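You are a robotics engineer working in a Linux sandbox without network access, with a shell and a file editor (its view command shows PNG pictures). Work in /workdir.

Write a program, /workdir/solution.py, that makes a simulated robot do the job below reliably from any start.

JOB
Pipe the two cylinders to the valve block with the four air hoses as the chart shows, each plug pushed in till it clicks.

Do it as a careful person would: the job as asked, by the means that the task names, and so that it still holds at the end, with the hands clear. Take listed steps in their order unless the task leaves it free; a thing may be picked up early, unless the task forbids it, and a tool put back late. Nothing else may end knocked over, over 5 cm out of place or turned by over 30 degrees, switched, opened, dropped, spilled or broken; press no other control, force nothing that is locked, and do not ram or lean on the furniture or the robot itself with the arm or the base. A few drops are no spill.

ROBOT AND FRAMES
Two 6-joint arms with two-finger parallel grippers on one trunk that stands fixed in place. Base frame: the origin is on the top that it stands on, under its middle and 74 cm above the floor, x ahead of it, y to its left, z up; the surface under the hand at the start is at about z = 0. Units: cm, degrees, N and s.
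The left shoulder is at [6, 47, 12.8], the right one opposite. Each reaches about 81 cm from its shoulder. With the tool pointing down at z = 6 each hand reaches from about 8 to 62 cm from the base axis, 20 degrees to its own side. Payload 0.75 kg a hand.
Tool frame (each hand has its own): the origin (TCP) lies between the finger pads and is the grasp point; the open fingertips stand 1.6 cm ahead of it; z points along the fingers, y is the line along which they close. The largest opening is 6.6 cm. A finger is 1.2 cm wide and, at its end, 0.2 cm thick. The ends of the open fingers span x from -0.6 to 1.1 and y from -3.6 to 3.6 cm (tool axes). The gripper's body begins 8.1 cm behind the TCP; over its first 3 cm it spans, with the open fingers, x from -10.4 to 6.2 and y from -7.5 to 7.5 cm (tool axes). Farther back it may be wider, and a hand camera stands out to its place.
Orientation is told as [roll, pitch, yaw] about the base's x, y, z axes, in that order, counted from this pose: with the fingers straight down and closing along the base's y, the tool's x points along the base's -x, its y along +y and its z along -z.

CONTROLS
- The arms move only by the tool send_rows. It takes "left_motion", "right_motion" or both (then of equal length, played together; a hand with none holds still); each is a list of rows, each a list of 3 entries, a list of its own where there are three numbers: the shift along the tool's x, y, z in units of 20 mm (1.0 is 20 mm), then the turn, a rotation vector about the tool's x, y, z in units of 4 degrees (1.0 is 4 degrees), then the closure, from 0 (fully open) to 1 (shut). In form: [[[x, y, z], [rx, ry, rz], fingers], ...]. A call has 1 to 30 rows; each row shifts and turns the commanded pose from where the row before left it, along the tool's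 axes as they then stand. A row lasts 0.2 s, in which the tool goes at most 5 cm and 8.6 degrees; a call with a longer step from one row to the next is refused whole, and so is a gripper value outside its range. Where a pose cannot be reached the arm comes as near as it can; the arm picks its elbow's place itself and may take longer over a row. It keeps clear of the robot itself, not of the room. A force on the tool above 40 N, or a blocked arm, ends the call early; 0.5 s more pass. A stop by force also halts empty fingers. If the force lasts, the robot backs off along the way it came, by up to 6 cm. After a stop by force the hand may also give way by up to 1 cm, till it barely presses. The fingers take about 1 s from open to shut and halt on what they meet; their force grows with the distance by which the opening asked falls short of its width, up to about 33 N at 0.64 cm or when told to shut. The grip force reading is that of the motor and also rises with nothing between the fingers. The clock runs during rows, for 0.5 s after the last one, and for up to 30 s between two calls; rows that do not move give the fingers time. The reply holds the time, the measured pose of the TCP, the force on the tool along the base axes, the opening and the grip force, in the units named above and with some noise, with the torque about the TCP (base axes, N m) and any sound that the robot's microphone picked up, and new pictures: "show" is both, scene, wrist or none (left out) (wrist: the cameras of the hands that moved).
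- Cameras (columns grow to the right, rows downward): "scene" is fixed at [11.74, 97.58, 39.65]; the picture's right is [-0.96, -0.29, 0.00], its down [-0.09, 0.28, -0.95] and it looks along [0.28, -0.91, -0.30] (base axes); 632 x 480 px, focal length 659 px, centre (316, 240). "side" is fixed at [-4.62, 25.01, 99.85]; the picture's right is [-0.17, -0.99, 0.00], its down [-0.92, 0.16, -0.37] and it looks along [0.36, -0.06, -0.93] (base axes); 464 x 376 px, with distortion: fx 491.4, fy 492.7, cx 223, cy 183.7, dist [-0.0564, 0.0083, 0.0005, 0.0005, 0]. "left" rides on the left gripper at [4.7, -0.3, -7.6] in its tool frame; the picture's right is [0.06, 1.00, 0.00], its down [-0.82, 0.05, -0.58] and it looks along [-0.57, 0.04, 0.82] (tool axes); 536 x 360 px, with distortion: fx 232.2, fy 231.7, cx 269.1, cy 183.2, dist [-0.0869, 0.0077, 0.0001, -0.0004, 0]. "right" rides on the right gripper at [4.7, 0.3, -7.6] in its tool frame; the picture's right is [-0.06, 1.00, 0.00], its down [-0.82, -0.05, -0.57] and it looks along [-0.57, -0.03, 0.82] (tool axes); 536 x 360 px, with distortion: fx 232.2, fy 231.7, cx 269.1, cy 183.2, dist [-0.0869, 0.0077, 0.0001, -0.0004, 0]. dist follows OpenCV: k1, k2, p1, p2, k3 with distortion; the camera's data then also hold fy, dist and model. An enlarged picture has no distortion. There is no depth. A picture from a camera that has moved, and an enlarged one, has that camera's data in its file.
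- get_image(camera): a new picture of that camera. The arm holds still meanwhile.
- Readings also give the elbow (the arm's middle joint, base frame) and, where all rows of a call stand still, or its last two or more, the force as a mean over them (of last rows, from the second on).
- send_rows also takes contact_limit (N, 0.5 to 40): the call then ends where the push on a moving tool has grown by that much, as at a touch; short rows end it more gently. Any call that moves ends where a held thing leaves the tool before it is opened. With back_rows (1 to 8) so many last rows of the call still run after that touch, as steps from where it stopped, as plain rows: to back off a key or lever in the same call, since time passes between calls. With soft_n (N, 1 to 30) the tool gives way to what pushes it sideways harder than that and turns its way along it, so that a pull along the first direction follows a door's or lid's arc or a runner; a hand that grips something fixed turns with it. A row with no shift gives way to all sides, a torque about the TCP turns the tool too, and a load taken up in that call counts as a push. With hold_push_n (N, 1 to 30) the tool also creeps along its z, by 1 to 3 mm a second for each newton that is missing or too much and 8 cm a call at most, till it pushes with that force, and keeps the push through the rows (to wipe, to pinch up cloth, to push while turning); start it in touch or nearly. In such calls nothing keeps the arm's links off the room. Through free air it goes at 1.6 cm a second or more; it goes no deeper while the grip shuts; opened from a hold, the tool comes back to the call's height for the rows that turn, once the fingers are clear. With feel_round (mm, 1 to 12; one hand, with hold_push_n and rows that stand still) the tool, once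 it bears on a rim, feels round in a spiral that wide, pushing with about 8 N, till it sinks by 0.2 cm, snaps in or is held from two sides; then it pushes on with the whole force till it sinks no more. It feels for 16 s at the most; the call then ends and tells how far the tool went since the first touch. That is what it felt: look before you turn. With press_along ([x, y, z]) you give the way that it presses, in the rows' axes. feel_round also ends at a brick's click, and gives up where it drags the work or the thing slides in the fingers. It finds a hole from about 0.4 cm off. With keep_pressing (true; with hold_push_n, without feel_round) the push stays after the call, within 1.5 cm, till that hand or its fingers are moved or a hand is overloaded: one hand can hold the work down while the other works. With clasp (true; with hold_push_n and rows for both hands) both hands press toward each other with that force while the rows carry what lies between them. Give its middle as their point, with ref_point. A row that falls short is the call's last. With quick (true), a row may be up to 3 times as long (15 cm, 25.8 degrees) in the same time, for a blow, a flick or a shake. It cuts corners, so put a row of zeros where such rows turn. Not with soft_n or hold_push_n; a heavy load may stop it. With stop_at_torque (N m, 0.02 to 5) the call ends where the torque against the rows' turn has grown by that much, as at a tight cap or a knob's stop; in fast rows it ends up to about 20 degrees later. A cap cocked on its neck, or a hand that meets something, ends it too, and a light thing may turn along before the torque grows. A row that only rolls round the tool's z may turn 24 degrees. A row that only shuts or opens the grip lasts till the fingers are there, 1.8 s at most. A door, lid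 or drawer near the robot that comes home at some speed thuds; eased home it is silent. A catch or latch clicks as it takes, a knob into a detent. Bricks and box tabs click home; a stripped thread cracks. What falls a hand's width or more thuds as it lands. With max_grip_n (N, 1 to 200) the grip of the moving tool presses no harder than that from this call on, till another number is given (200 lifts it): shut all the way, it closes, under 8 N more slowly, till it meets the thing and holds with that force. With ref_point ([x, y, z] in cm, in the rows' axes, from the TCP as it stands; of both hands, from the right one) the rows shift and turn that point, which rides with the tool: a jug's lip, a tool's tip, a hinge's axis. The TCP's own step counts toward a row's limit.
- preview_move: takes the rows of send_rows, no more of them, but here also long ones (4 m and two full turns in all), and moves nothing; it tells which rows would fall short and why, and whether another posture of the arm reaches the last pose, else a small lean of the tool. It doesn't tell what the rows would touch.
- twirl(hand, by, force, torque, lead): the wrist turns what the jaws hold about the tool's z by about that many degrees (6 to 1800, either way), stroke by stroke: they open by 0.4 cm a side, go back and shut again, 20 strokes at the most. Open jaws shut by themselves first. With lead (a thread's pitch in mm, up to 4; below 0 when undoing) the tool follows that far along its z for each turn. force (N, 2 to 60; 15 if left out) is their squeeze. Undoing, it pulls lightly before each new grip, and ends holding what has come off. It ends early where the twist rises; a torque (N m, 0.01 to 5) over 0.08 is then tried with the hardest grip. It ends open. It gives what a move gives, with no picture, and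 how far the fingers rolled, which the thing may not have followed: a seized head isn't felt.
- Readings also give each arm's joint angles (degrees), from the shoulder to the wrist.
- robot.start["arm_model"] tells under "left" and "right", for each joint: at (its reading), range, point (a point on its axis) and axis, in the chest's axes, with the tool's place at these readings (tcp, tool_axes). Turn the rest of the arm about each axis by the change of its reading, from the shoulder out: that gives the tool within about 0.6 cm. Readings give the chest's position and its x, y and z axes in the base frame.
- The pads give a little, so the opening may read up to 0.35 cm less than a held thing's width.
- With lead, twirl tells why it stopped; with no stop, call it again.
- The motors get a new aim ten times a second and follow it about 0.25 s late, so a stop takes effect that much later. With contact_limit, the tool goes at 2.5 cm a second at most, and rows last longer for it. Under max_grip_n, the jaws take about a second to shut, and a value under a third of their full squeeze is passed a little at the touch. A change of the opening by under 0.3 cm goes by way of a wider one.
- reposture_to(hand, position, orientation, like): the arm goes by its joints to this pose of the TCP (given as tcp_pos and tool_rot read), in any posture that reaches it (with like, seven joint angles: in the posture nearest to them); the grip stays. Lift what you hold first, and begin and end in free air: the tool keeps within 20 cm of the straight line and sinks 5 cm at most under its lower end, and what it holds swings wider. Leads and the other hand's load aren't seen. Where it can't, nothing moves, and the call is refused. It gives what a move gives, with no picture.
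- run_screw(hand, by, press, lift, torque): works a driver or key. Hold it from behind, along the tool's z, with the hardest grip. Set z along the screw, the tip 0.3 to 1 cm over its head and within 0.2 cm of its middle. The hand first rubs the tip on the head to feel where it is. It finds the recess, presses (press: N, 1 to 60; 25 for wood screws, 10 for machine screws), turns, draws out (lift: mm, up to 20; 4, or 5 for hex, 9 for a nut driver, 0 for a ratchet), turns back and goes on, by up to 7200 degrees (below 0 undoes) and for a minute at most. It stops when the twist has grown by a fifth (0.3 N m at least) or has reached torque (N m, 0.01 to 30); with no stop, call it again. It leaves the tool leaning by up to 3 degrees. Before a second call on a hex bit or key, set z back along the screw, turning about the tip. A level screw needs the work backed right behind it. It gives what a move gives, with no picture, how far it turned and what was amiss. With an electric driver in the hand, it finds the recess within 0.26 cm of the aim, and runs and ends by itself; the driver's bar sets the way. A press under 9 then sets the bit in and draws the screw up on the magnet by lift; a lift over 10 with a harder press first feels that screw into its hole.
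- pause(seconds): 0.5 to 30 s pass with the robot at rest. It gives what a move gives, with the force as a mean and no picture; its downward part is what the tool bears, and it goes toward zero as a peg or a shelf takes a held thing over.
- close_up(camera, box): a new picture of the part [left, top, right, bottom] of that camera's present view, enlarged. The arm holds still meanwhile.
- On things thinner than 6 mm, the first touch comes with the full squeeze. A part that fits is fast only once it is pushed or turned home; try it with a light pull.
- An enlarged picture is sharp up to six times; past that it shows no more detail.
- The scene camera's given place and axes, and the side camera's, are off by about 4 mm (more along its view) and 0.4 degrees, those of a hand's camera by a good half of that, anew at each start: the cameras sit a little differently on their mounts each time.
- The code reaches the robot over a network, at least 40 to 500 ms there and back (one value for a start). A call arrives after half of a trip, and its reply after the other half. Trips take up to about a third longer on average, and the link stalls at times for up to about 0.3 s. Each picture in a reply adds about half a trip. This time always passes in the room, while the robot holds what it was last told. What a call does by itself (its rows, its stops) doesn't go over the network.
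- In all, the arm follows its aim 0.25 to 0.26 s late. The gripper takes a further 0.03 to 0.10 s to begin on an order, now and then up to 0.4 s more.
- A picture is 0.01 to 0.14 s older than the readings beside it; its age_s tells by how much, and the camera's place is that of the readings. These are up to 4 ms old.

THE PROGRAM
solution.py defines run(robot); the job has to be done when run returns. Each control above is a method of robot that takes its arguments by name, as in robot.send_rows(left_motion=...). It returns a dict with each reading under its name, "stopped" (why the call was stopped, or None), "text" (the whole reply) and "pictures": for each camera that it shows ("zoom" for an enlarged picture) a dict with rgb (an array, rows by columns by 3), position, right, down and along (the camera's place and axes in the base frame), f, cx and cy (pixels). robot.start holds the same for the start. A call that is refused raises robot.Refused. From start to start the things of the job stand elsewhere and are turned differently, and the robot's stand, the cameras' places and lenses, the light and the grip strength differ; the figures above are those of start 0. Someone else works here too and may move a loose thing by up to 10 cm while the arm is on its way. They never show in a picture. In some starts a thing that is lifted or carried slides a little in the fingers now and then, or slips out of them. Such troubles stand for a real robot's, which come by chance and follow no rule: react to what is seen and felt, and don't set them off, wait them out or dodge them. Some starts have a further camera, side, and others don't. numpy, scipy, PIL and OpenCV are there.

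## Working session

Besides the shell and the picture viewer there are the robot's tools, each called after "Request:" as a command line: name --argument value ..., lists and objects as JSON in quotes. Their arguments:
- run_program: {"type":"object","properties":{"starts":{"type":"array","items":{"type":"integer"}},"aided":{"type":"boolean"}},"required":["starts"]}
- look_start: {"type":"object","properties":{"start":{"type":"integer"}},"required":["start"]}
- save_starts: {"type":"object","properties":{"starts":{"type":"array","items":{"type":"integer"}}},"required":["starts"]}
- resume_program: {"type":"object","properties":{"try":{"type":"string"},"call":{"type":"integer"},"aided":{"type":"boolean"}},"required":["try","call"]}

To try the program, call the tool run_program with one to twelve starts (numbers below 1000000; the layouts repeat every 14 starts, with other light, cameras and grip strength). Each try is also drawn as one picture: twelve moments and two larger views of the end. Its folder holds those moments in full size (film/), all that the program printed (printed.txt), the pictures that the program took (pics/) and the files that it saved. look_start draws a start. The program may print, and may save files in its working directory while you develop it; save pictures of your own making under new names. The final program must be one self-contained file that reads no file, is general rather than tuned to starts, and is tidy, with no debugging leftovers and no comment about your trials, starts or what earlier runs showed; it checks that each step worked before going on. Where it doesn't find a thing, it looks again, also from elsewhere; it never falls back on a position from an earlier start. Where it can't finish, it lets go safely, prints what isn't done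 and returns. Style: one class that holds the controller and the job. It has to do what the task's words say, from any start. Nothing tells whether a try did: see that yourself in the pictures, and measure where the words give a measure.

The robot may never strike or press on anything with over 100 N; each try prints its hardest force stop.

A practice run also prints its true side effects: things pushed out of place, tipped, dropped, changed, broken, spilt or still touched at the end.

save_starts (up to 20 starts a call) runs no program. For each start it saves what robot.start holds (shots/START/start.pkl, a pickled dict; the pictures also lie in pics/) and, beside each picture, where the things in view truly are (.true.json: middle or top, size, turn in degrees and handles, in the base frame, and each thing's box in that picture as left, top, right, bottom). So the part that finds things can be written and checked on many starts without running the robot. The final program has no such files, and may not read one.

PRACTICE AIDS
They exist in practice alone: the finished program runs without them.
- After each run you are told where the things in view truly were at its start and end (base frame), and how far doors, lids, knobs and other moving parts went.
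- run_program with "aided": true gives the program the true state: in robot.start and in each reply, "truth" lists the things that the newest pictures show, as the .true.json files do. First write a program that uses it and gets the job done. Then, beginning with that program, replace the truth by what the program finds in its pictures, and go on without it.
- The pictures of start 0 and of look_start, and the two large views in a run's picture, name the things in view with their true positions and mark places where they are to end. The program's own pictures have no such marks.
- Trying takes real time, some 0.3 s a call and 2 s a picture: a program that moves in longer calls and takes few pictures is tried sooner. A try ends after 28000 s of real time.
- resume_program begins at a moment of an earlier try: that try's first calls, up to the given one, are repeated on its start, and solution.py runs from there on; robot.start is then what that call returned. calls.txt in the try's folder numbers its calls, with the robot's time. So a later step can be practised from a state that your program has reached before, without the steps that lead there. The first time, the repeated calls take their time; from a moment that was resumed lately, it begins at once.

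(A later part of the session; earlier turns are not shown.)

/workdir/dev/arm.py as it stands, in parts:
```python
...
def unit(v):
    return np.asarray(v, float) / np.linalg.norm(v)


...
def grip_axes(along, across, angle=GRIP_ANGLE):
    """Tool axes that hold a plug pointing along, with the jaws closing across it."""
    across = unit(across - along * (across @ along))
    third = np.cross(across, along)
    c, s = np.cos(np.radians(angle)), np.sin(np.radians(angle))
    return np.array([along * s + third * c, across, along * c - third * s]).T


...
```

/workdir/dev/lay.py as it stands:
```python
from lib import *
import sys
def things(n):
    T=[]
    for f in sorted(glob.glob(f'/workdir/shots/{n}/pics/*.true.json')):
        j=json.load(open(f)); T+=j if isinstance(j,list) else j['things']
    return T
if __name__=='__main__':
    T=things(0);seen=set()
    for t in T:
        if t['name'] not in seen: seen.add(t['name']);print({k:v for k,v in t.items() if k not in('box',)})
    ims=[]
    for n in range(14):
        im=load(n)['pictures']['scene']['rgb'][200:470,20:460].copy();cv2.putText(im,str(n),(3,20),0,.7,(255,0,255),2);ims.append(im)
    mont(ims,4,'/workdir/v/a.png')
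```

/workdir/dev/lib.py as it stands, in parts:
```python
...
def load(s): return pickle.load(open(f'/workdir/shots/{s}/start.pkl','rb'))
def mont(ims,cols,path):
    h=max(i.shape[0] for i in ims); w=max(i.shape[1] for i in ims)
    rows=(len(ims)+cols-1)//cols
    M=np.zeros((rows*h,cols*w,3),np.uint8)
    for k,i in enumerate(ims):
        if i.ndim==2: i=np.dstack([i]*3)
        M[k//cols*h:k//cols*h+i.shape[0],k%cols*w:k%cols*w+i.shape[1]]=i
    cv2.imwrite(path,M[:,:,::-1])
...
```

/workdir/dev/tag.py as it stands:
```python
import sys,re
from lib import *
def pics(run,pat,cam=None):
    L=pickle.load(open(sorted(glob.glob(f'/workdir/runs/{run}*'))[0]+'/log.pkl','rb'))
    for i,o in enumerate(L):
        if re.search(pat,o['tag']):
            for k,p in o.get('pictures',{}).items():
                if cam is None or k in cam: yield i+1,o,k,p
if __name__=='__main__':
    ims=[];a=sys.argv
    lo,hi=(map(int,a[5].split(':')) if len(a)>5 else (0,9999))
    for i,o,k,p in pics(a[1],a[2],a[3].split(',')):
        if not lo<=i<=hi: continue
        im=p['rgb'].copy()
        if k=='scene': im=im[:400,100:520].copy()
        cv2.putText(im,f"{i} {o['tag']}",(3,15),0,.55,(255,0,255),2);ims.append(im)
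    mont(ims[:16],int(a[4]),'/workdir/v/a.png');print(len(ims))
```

View /workdir/v/a.png

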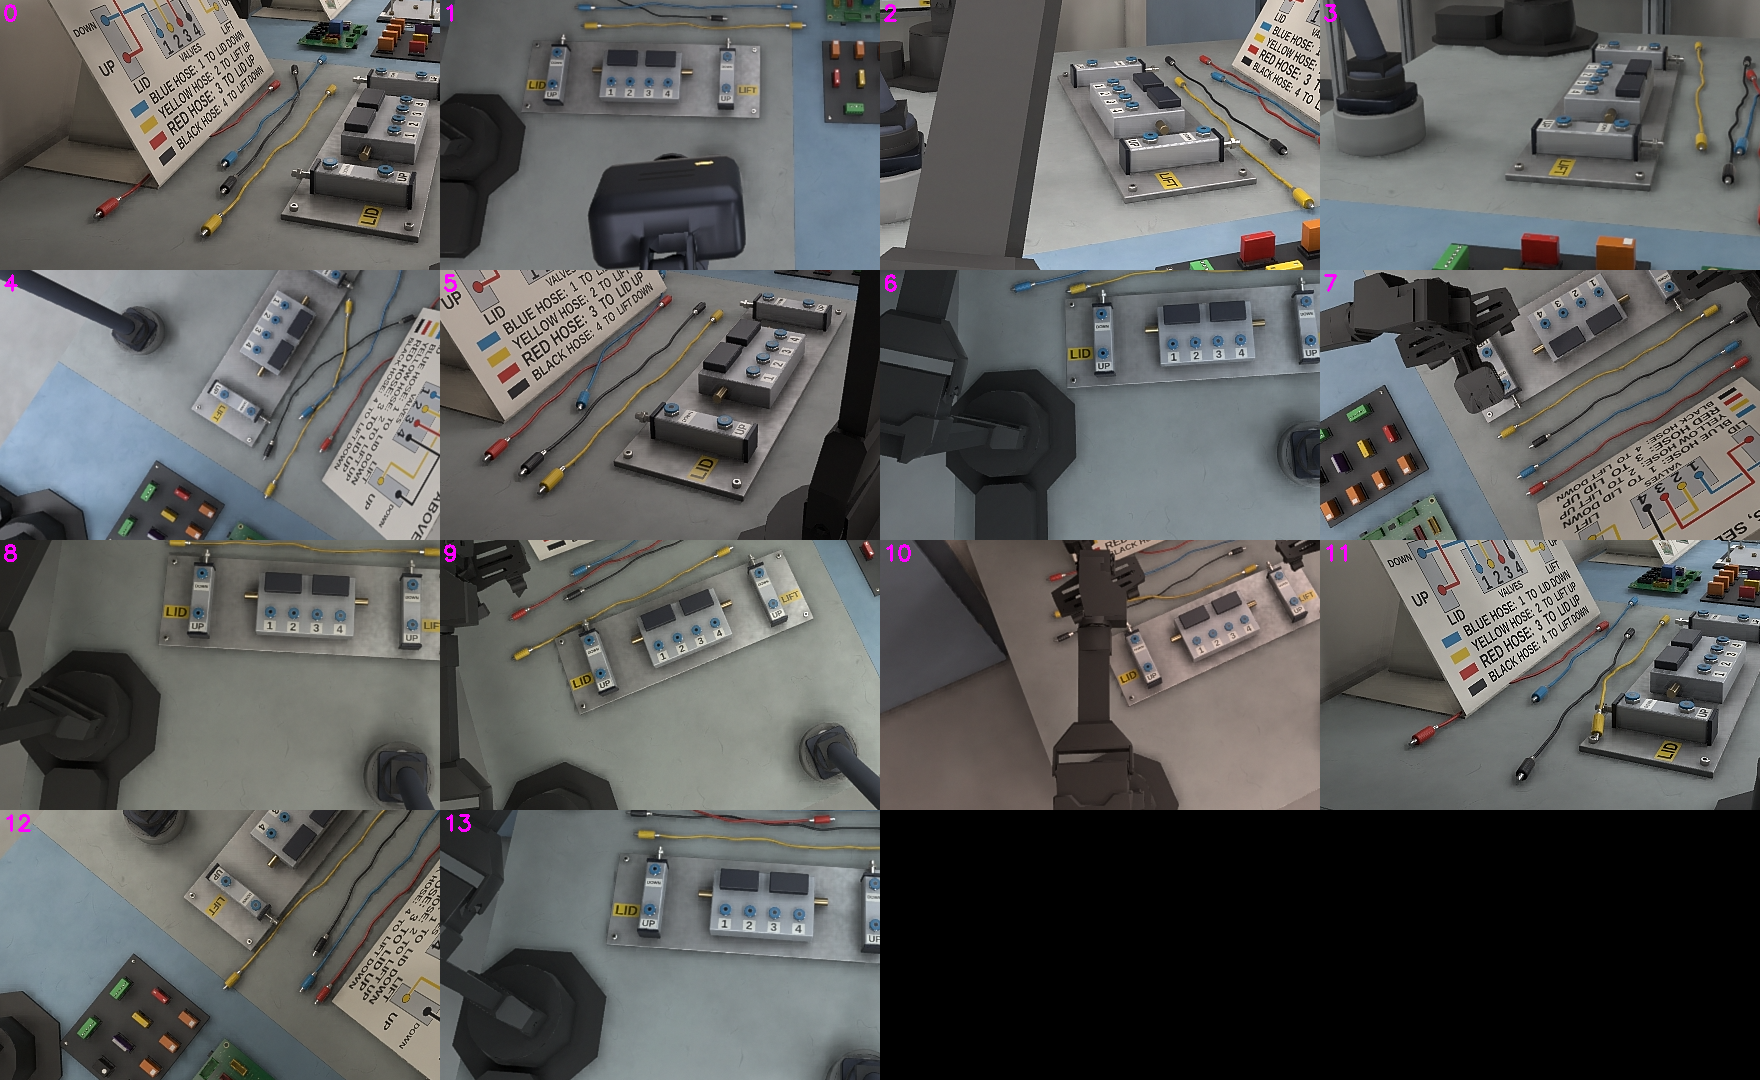

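View /workdir/runs/011_start10/film.png

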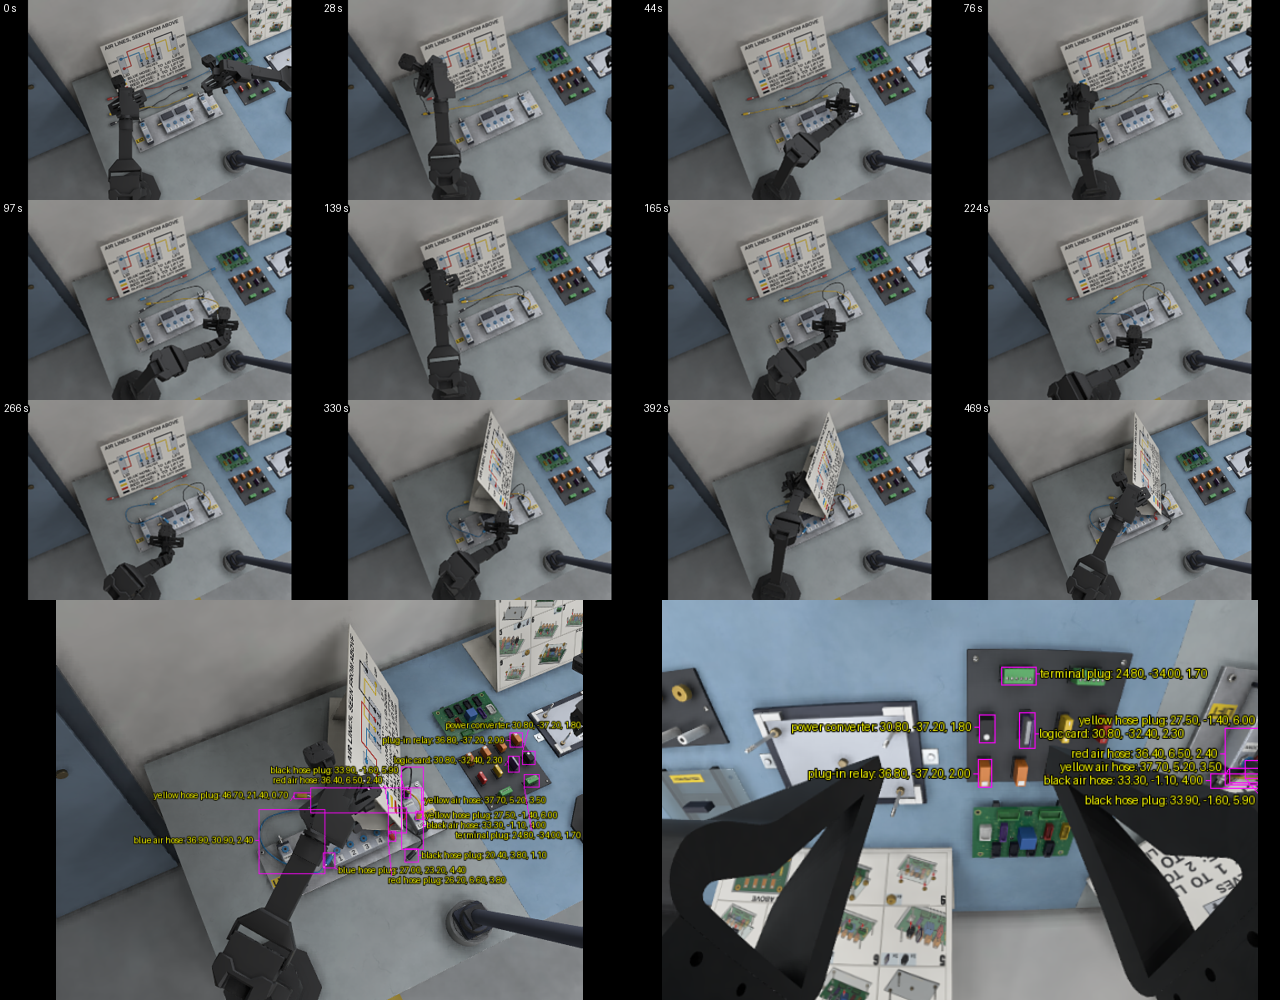

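```bash
cd /workdir/dev; python tag.py 011_start10 '^survey ' left 3
```

```text
12
```

View /workdir/v/a.png

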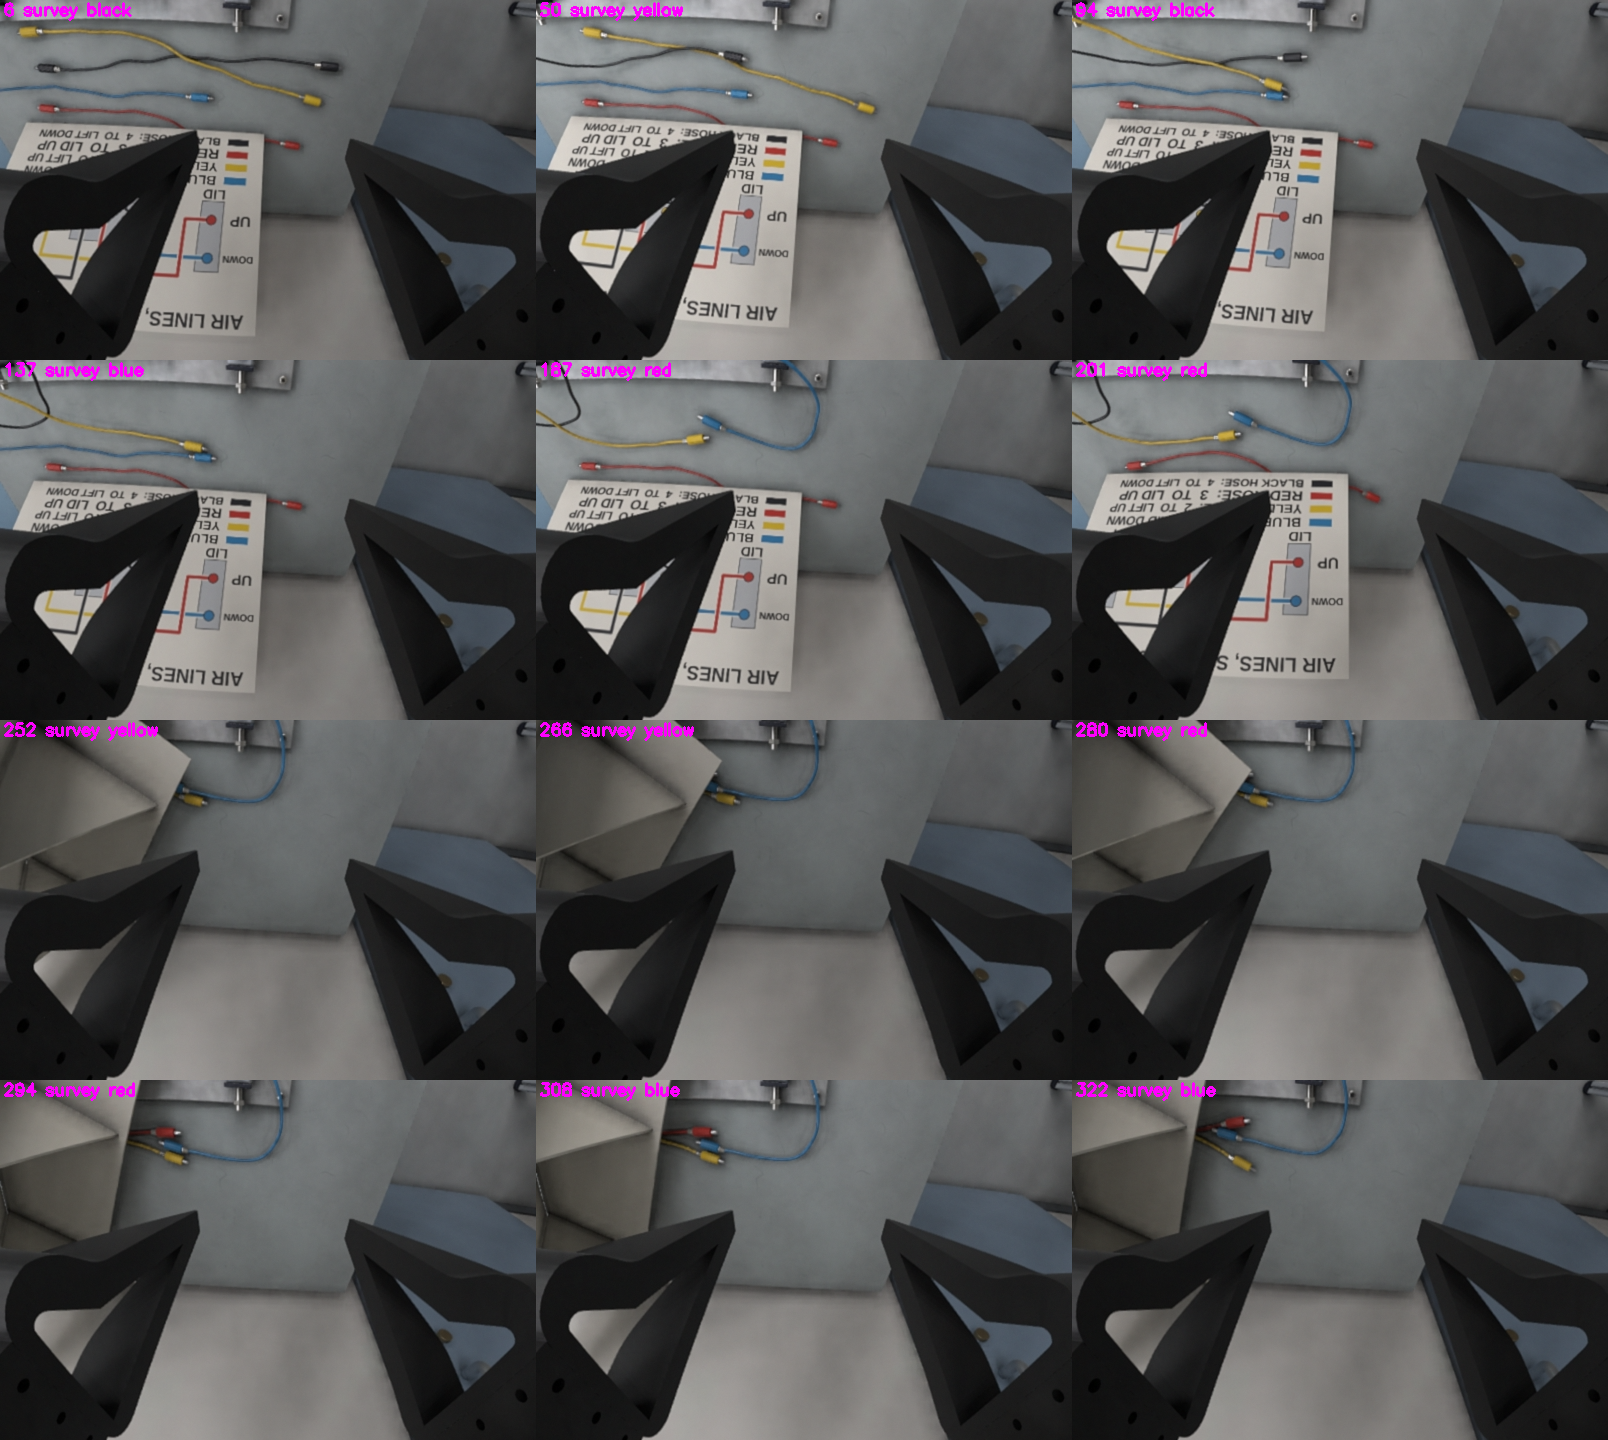

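```bash
cd /workdir/dev; python - <<'EOF'
import arm,p1_geo,numpy as np
a=p1_geo.unit([.3,.8,-.2]);c=np.array([1,0,.1])
print(abs(arm.grip_axes(a,c)-p1_geo.grip_axes(a,c)).max())
from lay import *
for n in range(14):
    T=things(n);row=[t for t in T if t['name']=='plug-in relay'];row=row[0]['centre'][0]-8.5 if row else np.nan
    ch=[t for t in T if t['name']=='air line chart'][0]
    s=''
    for col in('yellow','black','blue','red'):
        P=sorted({(round(t['centre'][1]-15,1),round(t['centre'][0]-row,1),t['centre'][2]) for t in T if t['name']==col+' hose plug'})
        s+=f' {col} '+' '.join(f'({x},{y}{"" if z<.8 else ","+str(z)})' for y,x,z in P)
    print(n,round(row,1),'chart',round(ch['centre'][0]-row,1),ch['centre'][1],ch['yaw'],s)
L=pickle.load(open('/workdir/runs/011_start10/log.pkl','rb'))
for o in L:
    if o['tag'].startswith('survey '):
        print(o['tag'],[(t['name'][:5],t['top_z']) for t in o['truth'] if 'air hose' in t['name']],[(t['name'][:5],t['centre']) for t in o['truth'] if t['name']=='blue hose plug'])
EOF
```

```text
1.942890293094024e-16
0 23.3 chart 34.9 15.1 -90.0  yellow (13.5,-14.8) (15.9,27.0) black (22.1,-22.7) (17.4,18.6) blue (18.9,-29.5) (19.9,12.4) red (23.0,-14.2) (28.4,27.2)Traceback (most recent call last):
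  File "<stdin>", line 7, in <module>
IndexError: list index out of range
```

```bash
cd /workdir/dev; python - <<'EOF'
from lay import *
ROW={1:18.3,6:18.3,12:18.3,2:28.3,7:28.3,9:28.3,10:28.3}
for n in range(14):
    T=things(n);row=ROW.get(n,23.3)
    ch=[(round(t['centre'][0]-row,1),t['centre'][1],t['yaw']) for t in T if t['name']=='air line chart'][:1]
    s=''
    for col in('yellow','black','blue','red'):
        P=sorted({(round(t['centre'][1]-15,1),round(t['centre'][0]-row,1),t['centre'][2]) for t in T if t['name']==col+' hose plug'})
        s+=f' {col} '+' '.join(f'({x},{y}{"" if z<.8 else ","+str(z)})' for y,x,z in P)
    print(n,row,ch,s)
L=pickle.load(open('/workdir/runs/011_start10/log.pkl','rb'))
for o in L:
    if o['tag'].startswith('survey '):
        print(o['tag'],[(t['name'][:5],t['top_z']) for t in o['truth'] if 'air hose' in t['name']],[(t['name'][:5],t['centre']) for t in o['truth'] if t['name']=='blue hose plug'])
EOF
```

```text
0 23.3 [(34.9, 15.1, -90.0)]  yellow (13.5,-14.8) (15.9,27.0) black (22.1,-22.7) (17.4,18.6) blue (18.9,-29.5) (19.9,12.4) red (23.0,-14.2) (28.4,27.2)
1 18.3 []  yellow (14.1,-30.3) (13.0,11.7) black (15.3,-14.1) (22.2,26.7) blue (18.3,-28.5) (17.1,13.4) red (23.1,-21.5) (23.4,20.4)
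2 28.3 []  yellow (12.1,-28.6) (13.0,13.4) black (15.9,-15.5) (15.4,26.4) blue (25.5,-27.1) (20.0,14.4) red (22.3,-16.4) (21.8,25.2)
3 23.3 []  yellow (14.0,-11.3) (11.9,30.6) black (17.1,-19.0) (20.1,22.8) blue (18.5,-11.8) (25.6,29.6) red (20.4,-26.9) (20.5,15.0)
4 23.3 []  yellow (17.2,-28.1) (11.5,12.7) black (12.7,-21.7) (23.6,17.2) blue (15.5,-10.8) (15.4,30.0) red (22.2,-14.4) (27.3,27.0)
5 23.3 []  yellow (13.2,-14.0) (13.8,28.0) black (16.8,-15.5) (17.3,26.4) blue (29.0,-26.0) (19.2,14.0) red (23.1,-15.9) (22.5,26.0)
6 18.3 [(34.9, 15.0, -90.0)]  yellow (13.2,-21.0) (11.1,20.8) black (16.4,-20.7) (18.4,21.1) blue (19.9,-11.2) (12.1,30.0) red (21.4,-21.9) (21.7,20.1)
7 28.3 []  yellow (12.5,-20.6) (12.7,21.4) black (16.8,-16.7) (16.5,25.3) blue (20.2,-21.0) (20.2,21.0) red (23.4,-21.0) (23.4,21.0)
8 23.3 []  yellow (12.4,-20.3) (11.8,21.7) black (17.4,-25.9) (16.7,16.0) blue (18.4,-12.4) (19.0,29.6) red (24.5,-27.1) (21.9,14.7)
9 28.3 []  yellow (13.3,-12.4) (9.0,29.3) black (21.6,-24.6) (16.1,17.0) blue (25.3,-27.1) (20.4,14.5) red (20.8,-14.0) (16.5,27.7)
10 28.3 []  yellow (11.0,-12.9) (18.7,28.0) black (16.0,-12.3) (13.6,29.5) blue (19.6,-31.2) (19.6,10.8) red (22.5,-15.2) (27.0,26.1)
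11 23.3 []  yellow (13.4,-20.9) (8.5,20.0,1.9) black (16.7,-12.7) (12.7,29.1) blue (22.1,-29.2) (19.7,12.7) red (22.2,-14.3) (26.9,27.2)
12 18.3 []  yellow (10.0,-28.6) (12.6,13.3) black (18.1,-14.9) (14.2,26.9) blue (20.2,-21.0) (20.2,21.0) red (23.4,-21.0) (23.4,21.0)
13 23.3 [(34.9, 15.0, -90.0)]  yellow (13.3,-22.7) (13.0,19.2) black (16.7,-21.0) (16.7,21.0) blue (20.2,-21.0) (19.9,20.9) red (17.7,-8.8) (17.5,32.7)
survey black [('blue ', 0.6), ('yello', 0.6), ('red a', 0.8), ('black', 0.6)] [('blue ', [47.9, 25.8, 0.6]), ('blue ', [47.9, -16.2, 0.6])]
survey yellow [('blue ', 0.6), ('yello', 0.7), ('red a', 0.8), ('black', 10.2)] [('blue ', [47.9, 25.8, 0.6]), ('blue ', [47.9, -16.2, 0.6])]
survey black [('blue ', 0.6), ('yello', 10.4), ('red a', 0.8), ('black', 10.2)] [('blue ', [47.9, 25.8, 0.6]), ('blue ', [47.9, -16.2, 0.6])]
survey blue [('blue ', 0.6), ('yello', 10.4), ('red a', 0.8), ('black', 10.6)] [('blue ', [47.9, 25.8, 0.6]), ('blue ', [47.9, -16.2, 0.6])]
survey red [('blue ', 6.2), ('yello', 10.5), ('red a', 0.8), ('black', 10.6)] [('blue ', [30.5, 20.4, 5.4]), ('blue ', [43.2, 22.2, 0.7])]
survey red [('blue ', 6.2), ('yello', 10.5), ('red a', 1.7), ('black', 10.6)] [('blue ', [30.5, 20.4, 5.4]), ('blue ', [43.2, 22.2, 0.7])]
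survey yellow [('blue ', 4.5), ('yello', 10.3), ('red a', 9.0), ('black', 10.2)] [('blue ', [26.8, 23.1, 4.4]), ('blue ', [43.8, 21.8, 0.6])]
survey yellow [('blue ', 4.5), ('yello', 10.3), ('red a', 9.4), ('black', 10.4)] [('blue ', [26.8, 23.1, 4.4]), ('blue ', [43.8, 21.8, 0.6])]
survey red [('blue ', 4.5), ('yello', 10.3), ('red a', 9.2), ('black', 10.6)] [('blue ', [26.8, 23.1, 4.4]), ('blue ', [43.8, 21.8, 0.6])]
survey red [('blue ', 4.5), ('yello', 10.2), ('red a', 7.0), ('black', 10.3)] [('blue ', [26.8, 23.1, 4.4]), ('blue ', [43.8, 21.8, 0.6])]
survey blue [('blue ', 4.5), ('yello', 10.2), ('red a', 6.6), ('black', 10.3)] [('blue ', [26.8, 23.1, 4.4]), ('blue ', [43.8, 21.8, 0.6])]
survey blue [('blue ', 4.6), ('yello', 10.3), ('red a', 6.6), ('black', 10.2)] [('blue ', [26.9, 23.1, 4.4]), ('blue ', [42.8, 19.7, 0.7])]
```

```bash
cd /workdir/dev; python - <<'EOF'
from tag import *
ims=[]
for r in('012_start10','012_start4'):
    for i,o,k,p in pics(r,'^(surveyz|corner)'): ims.append(p['rgb'])
for i,o,k,p in pics('011_start10','^(pre|held).* red'):
    if i<215: ims.append(p['rgb'])
for n,box in((5,(330,130,520,260)),(0,(60,300,260,440))):
    im=load(n)['pictures']['scene']['rgb']
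    if n==5: box=(150,170,340,297)
    ims.append(cv2.resize(im[box[1]:box[3],box[0]:box[2]],(536,360),interpolation=cv2.INTER_CUBIC))
print(len(ims));mont(ims[:20],4,'/workdir/v/a.png')
EOF
```

```text
16
```

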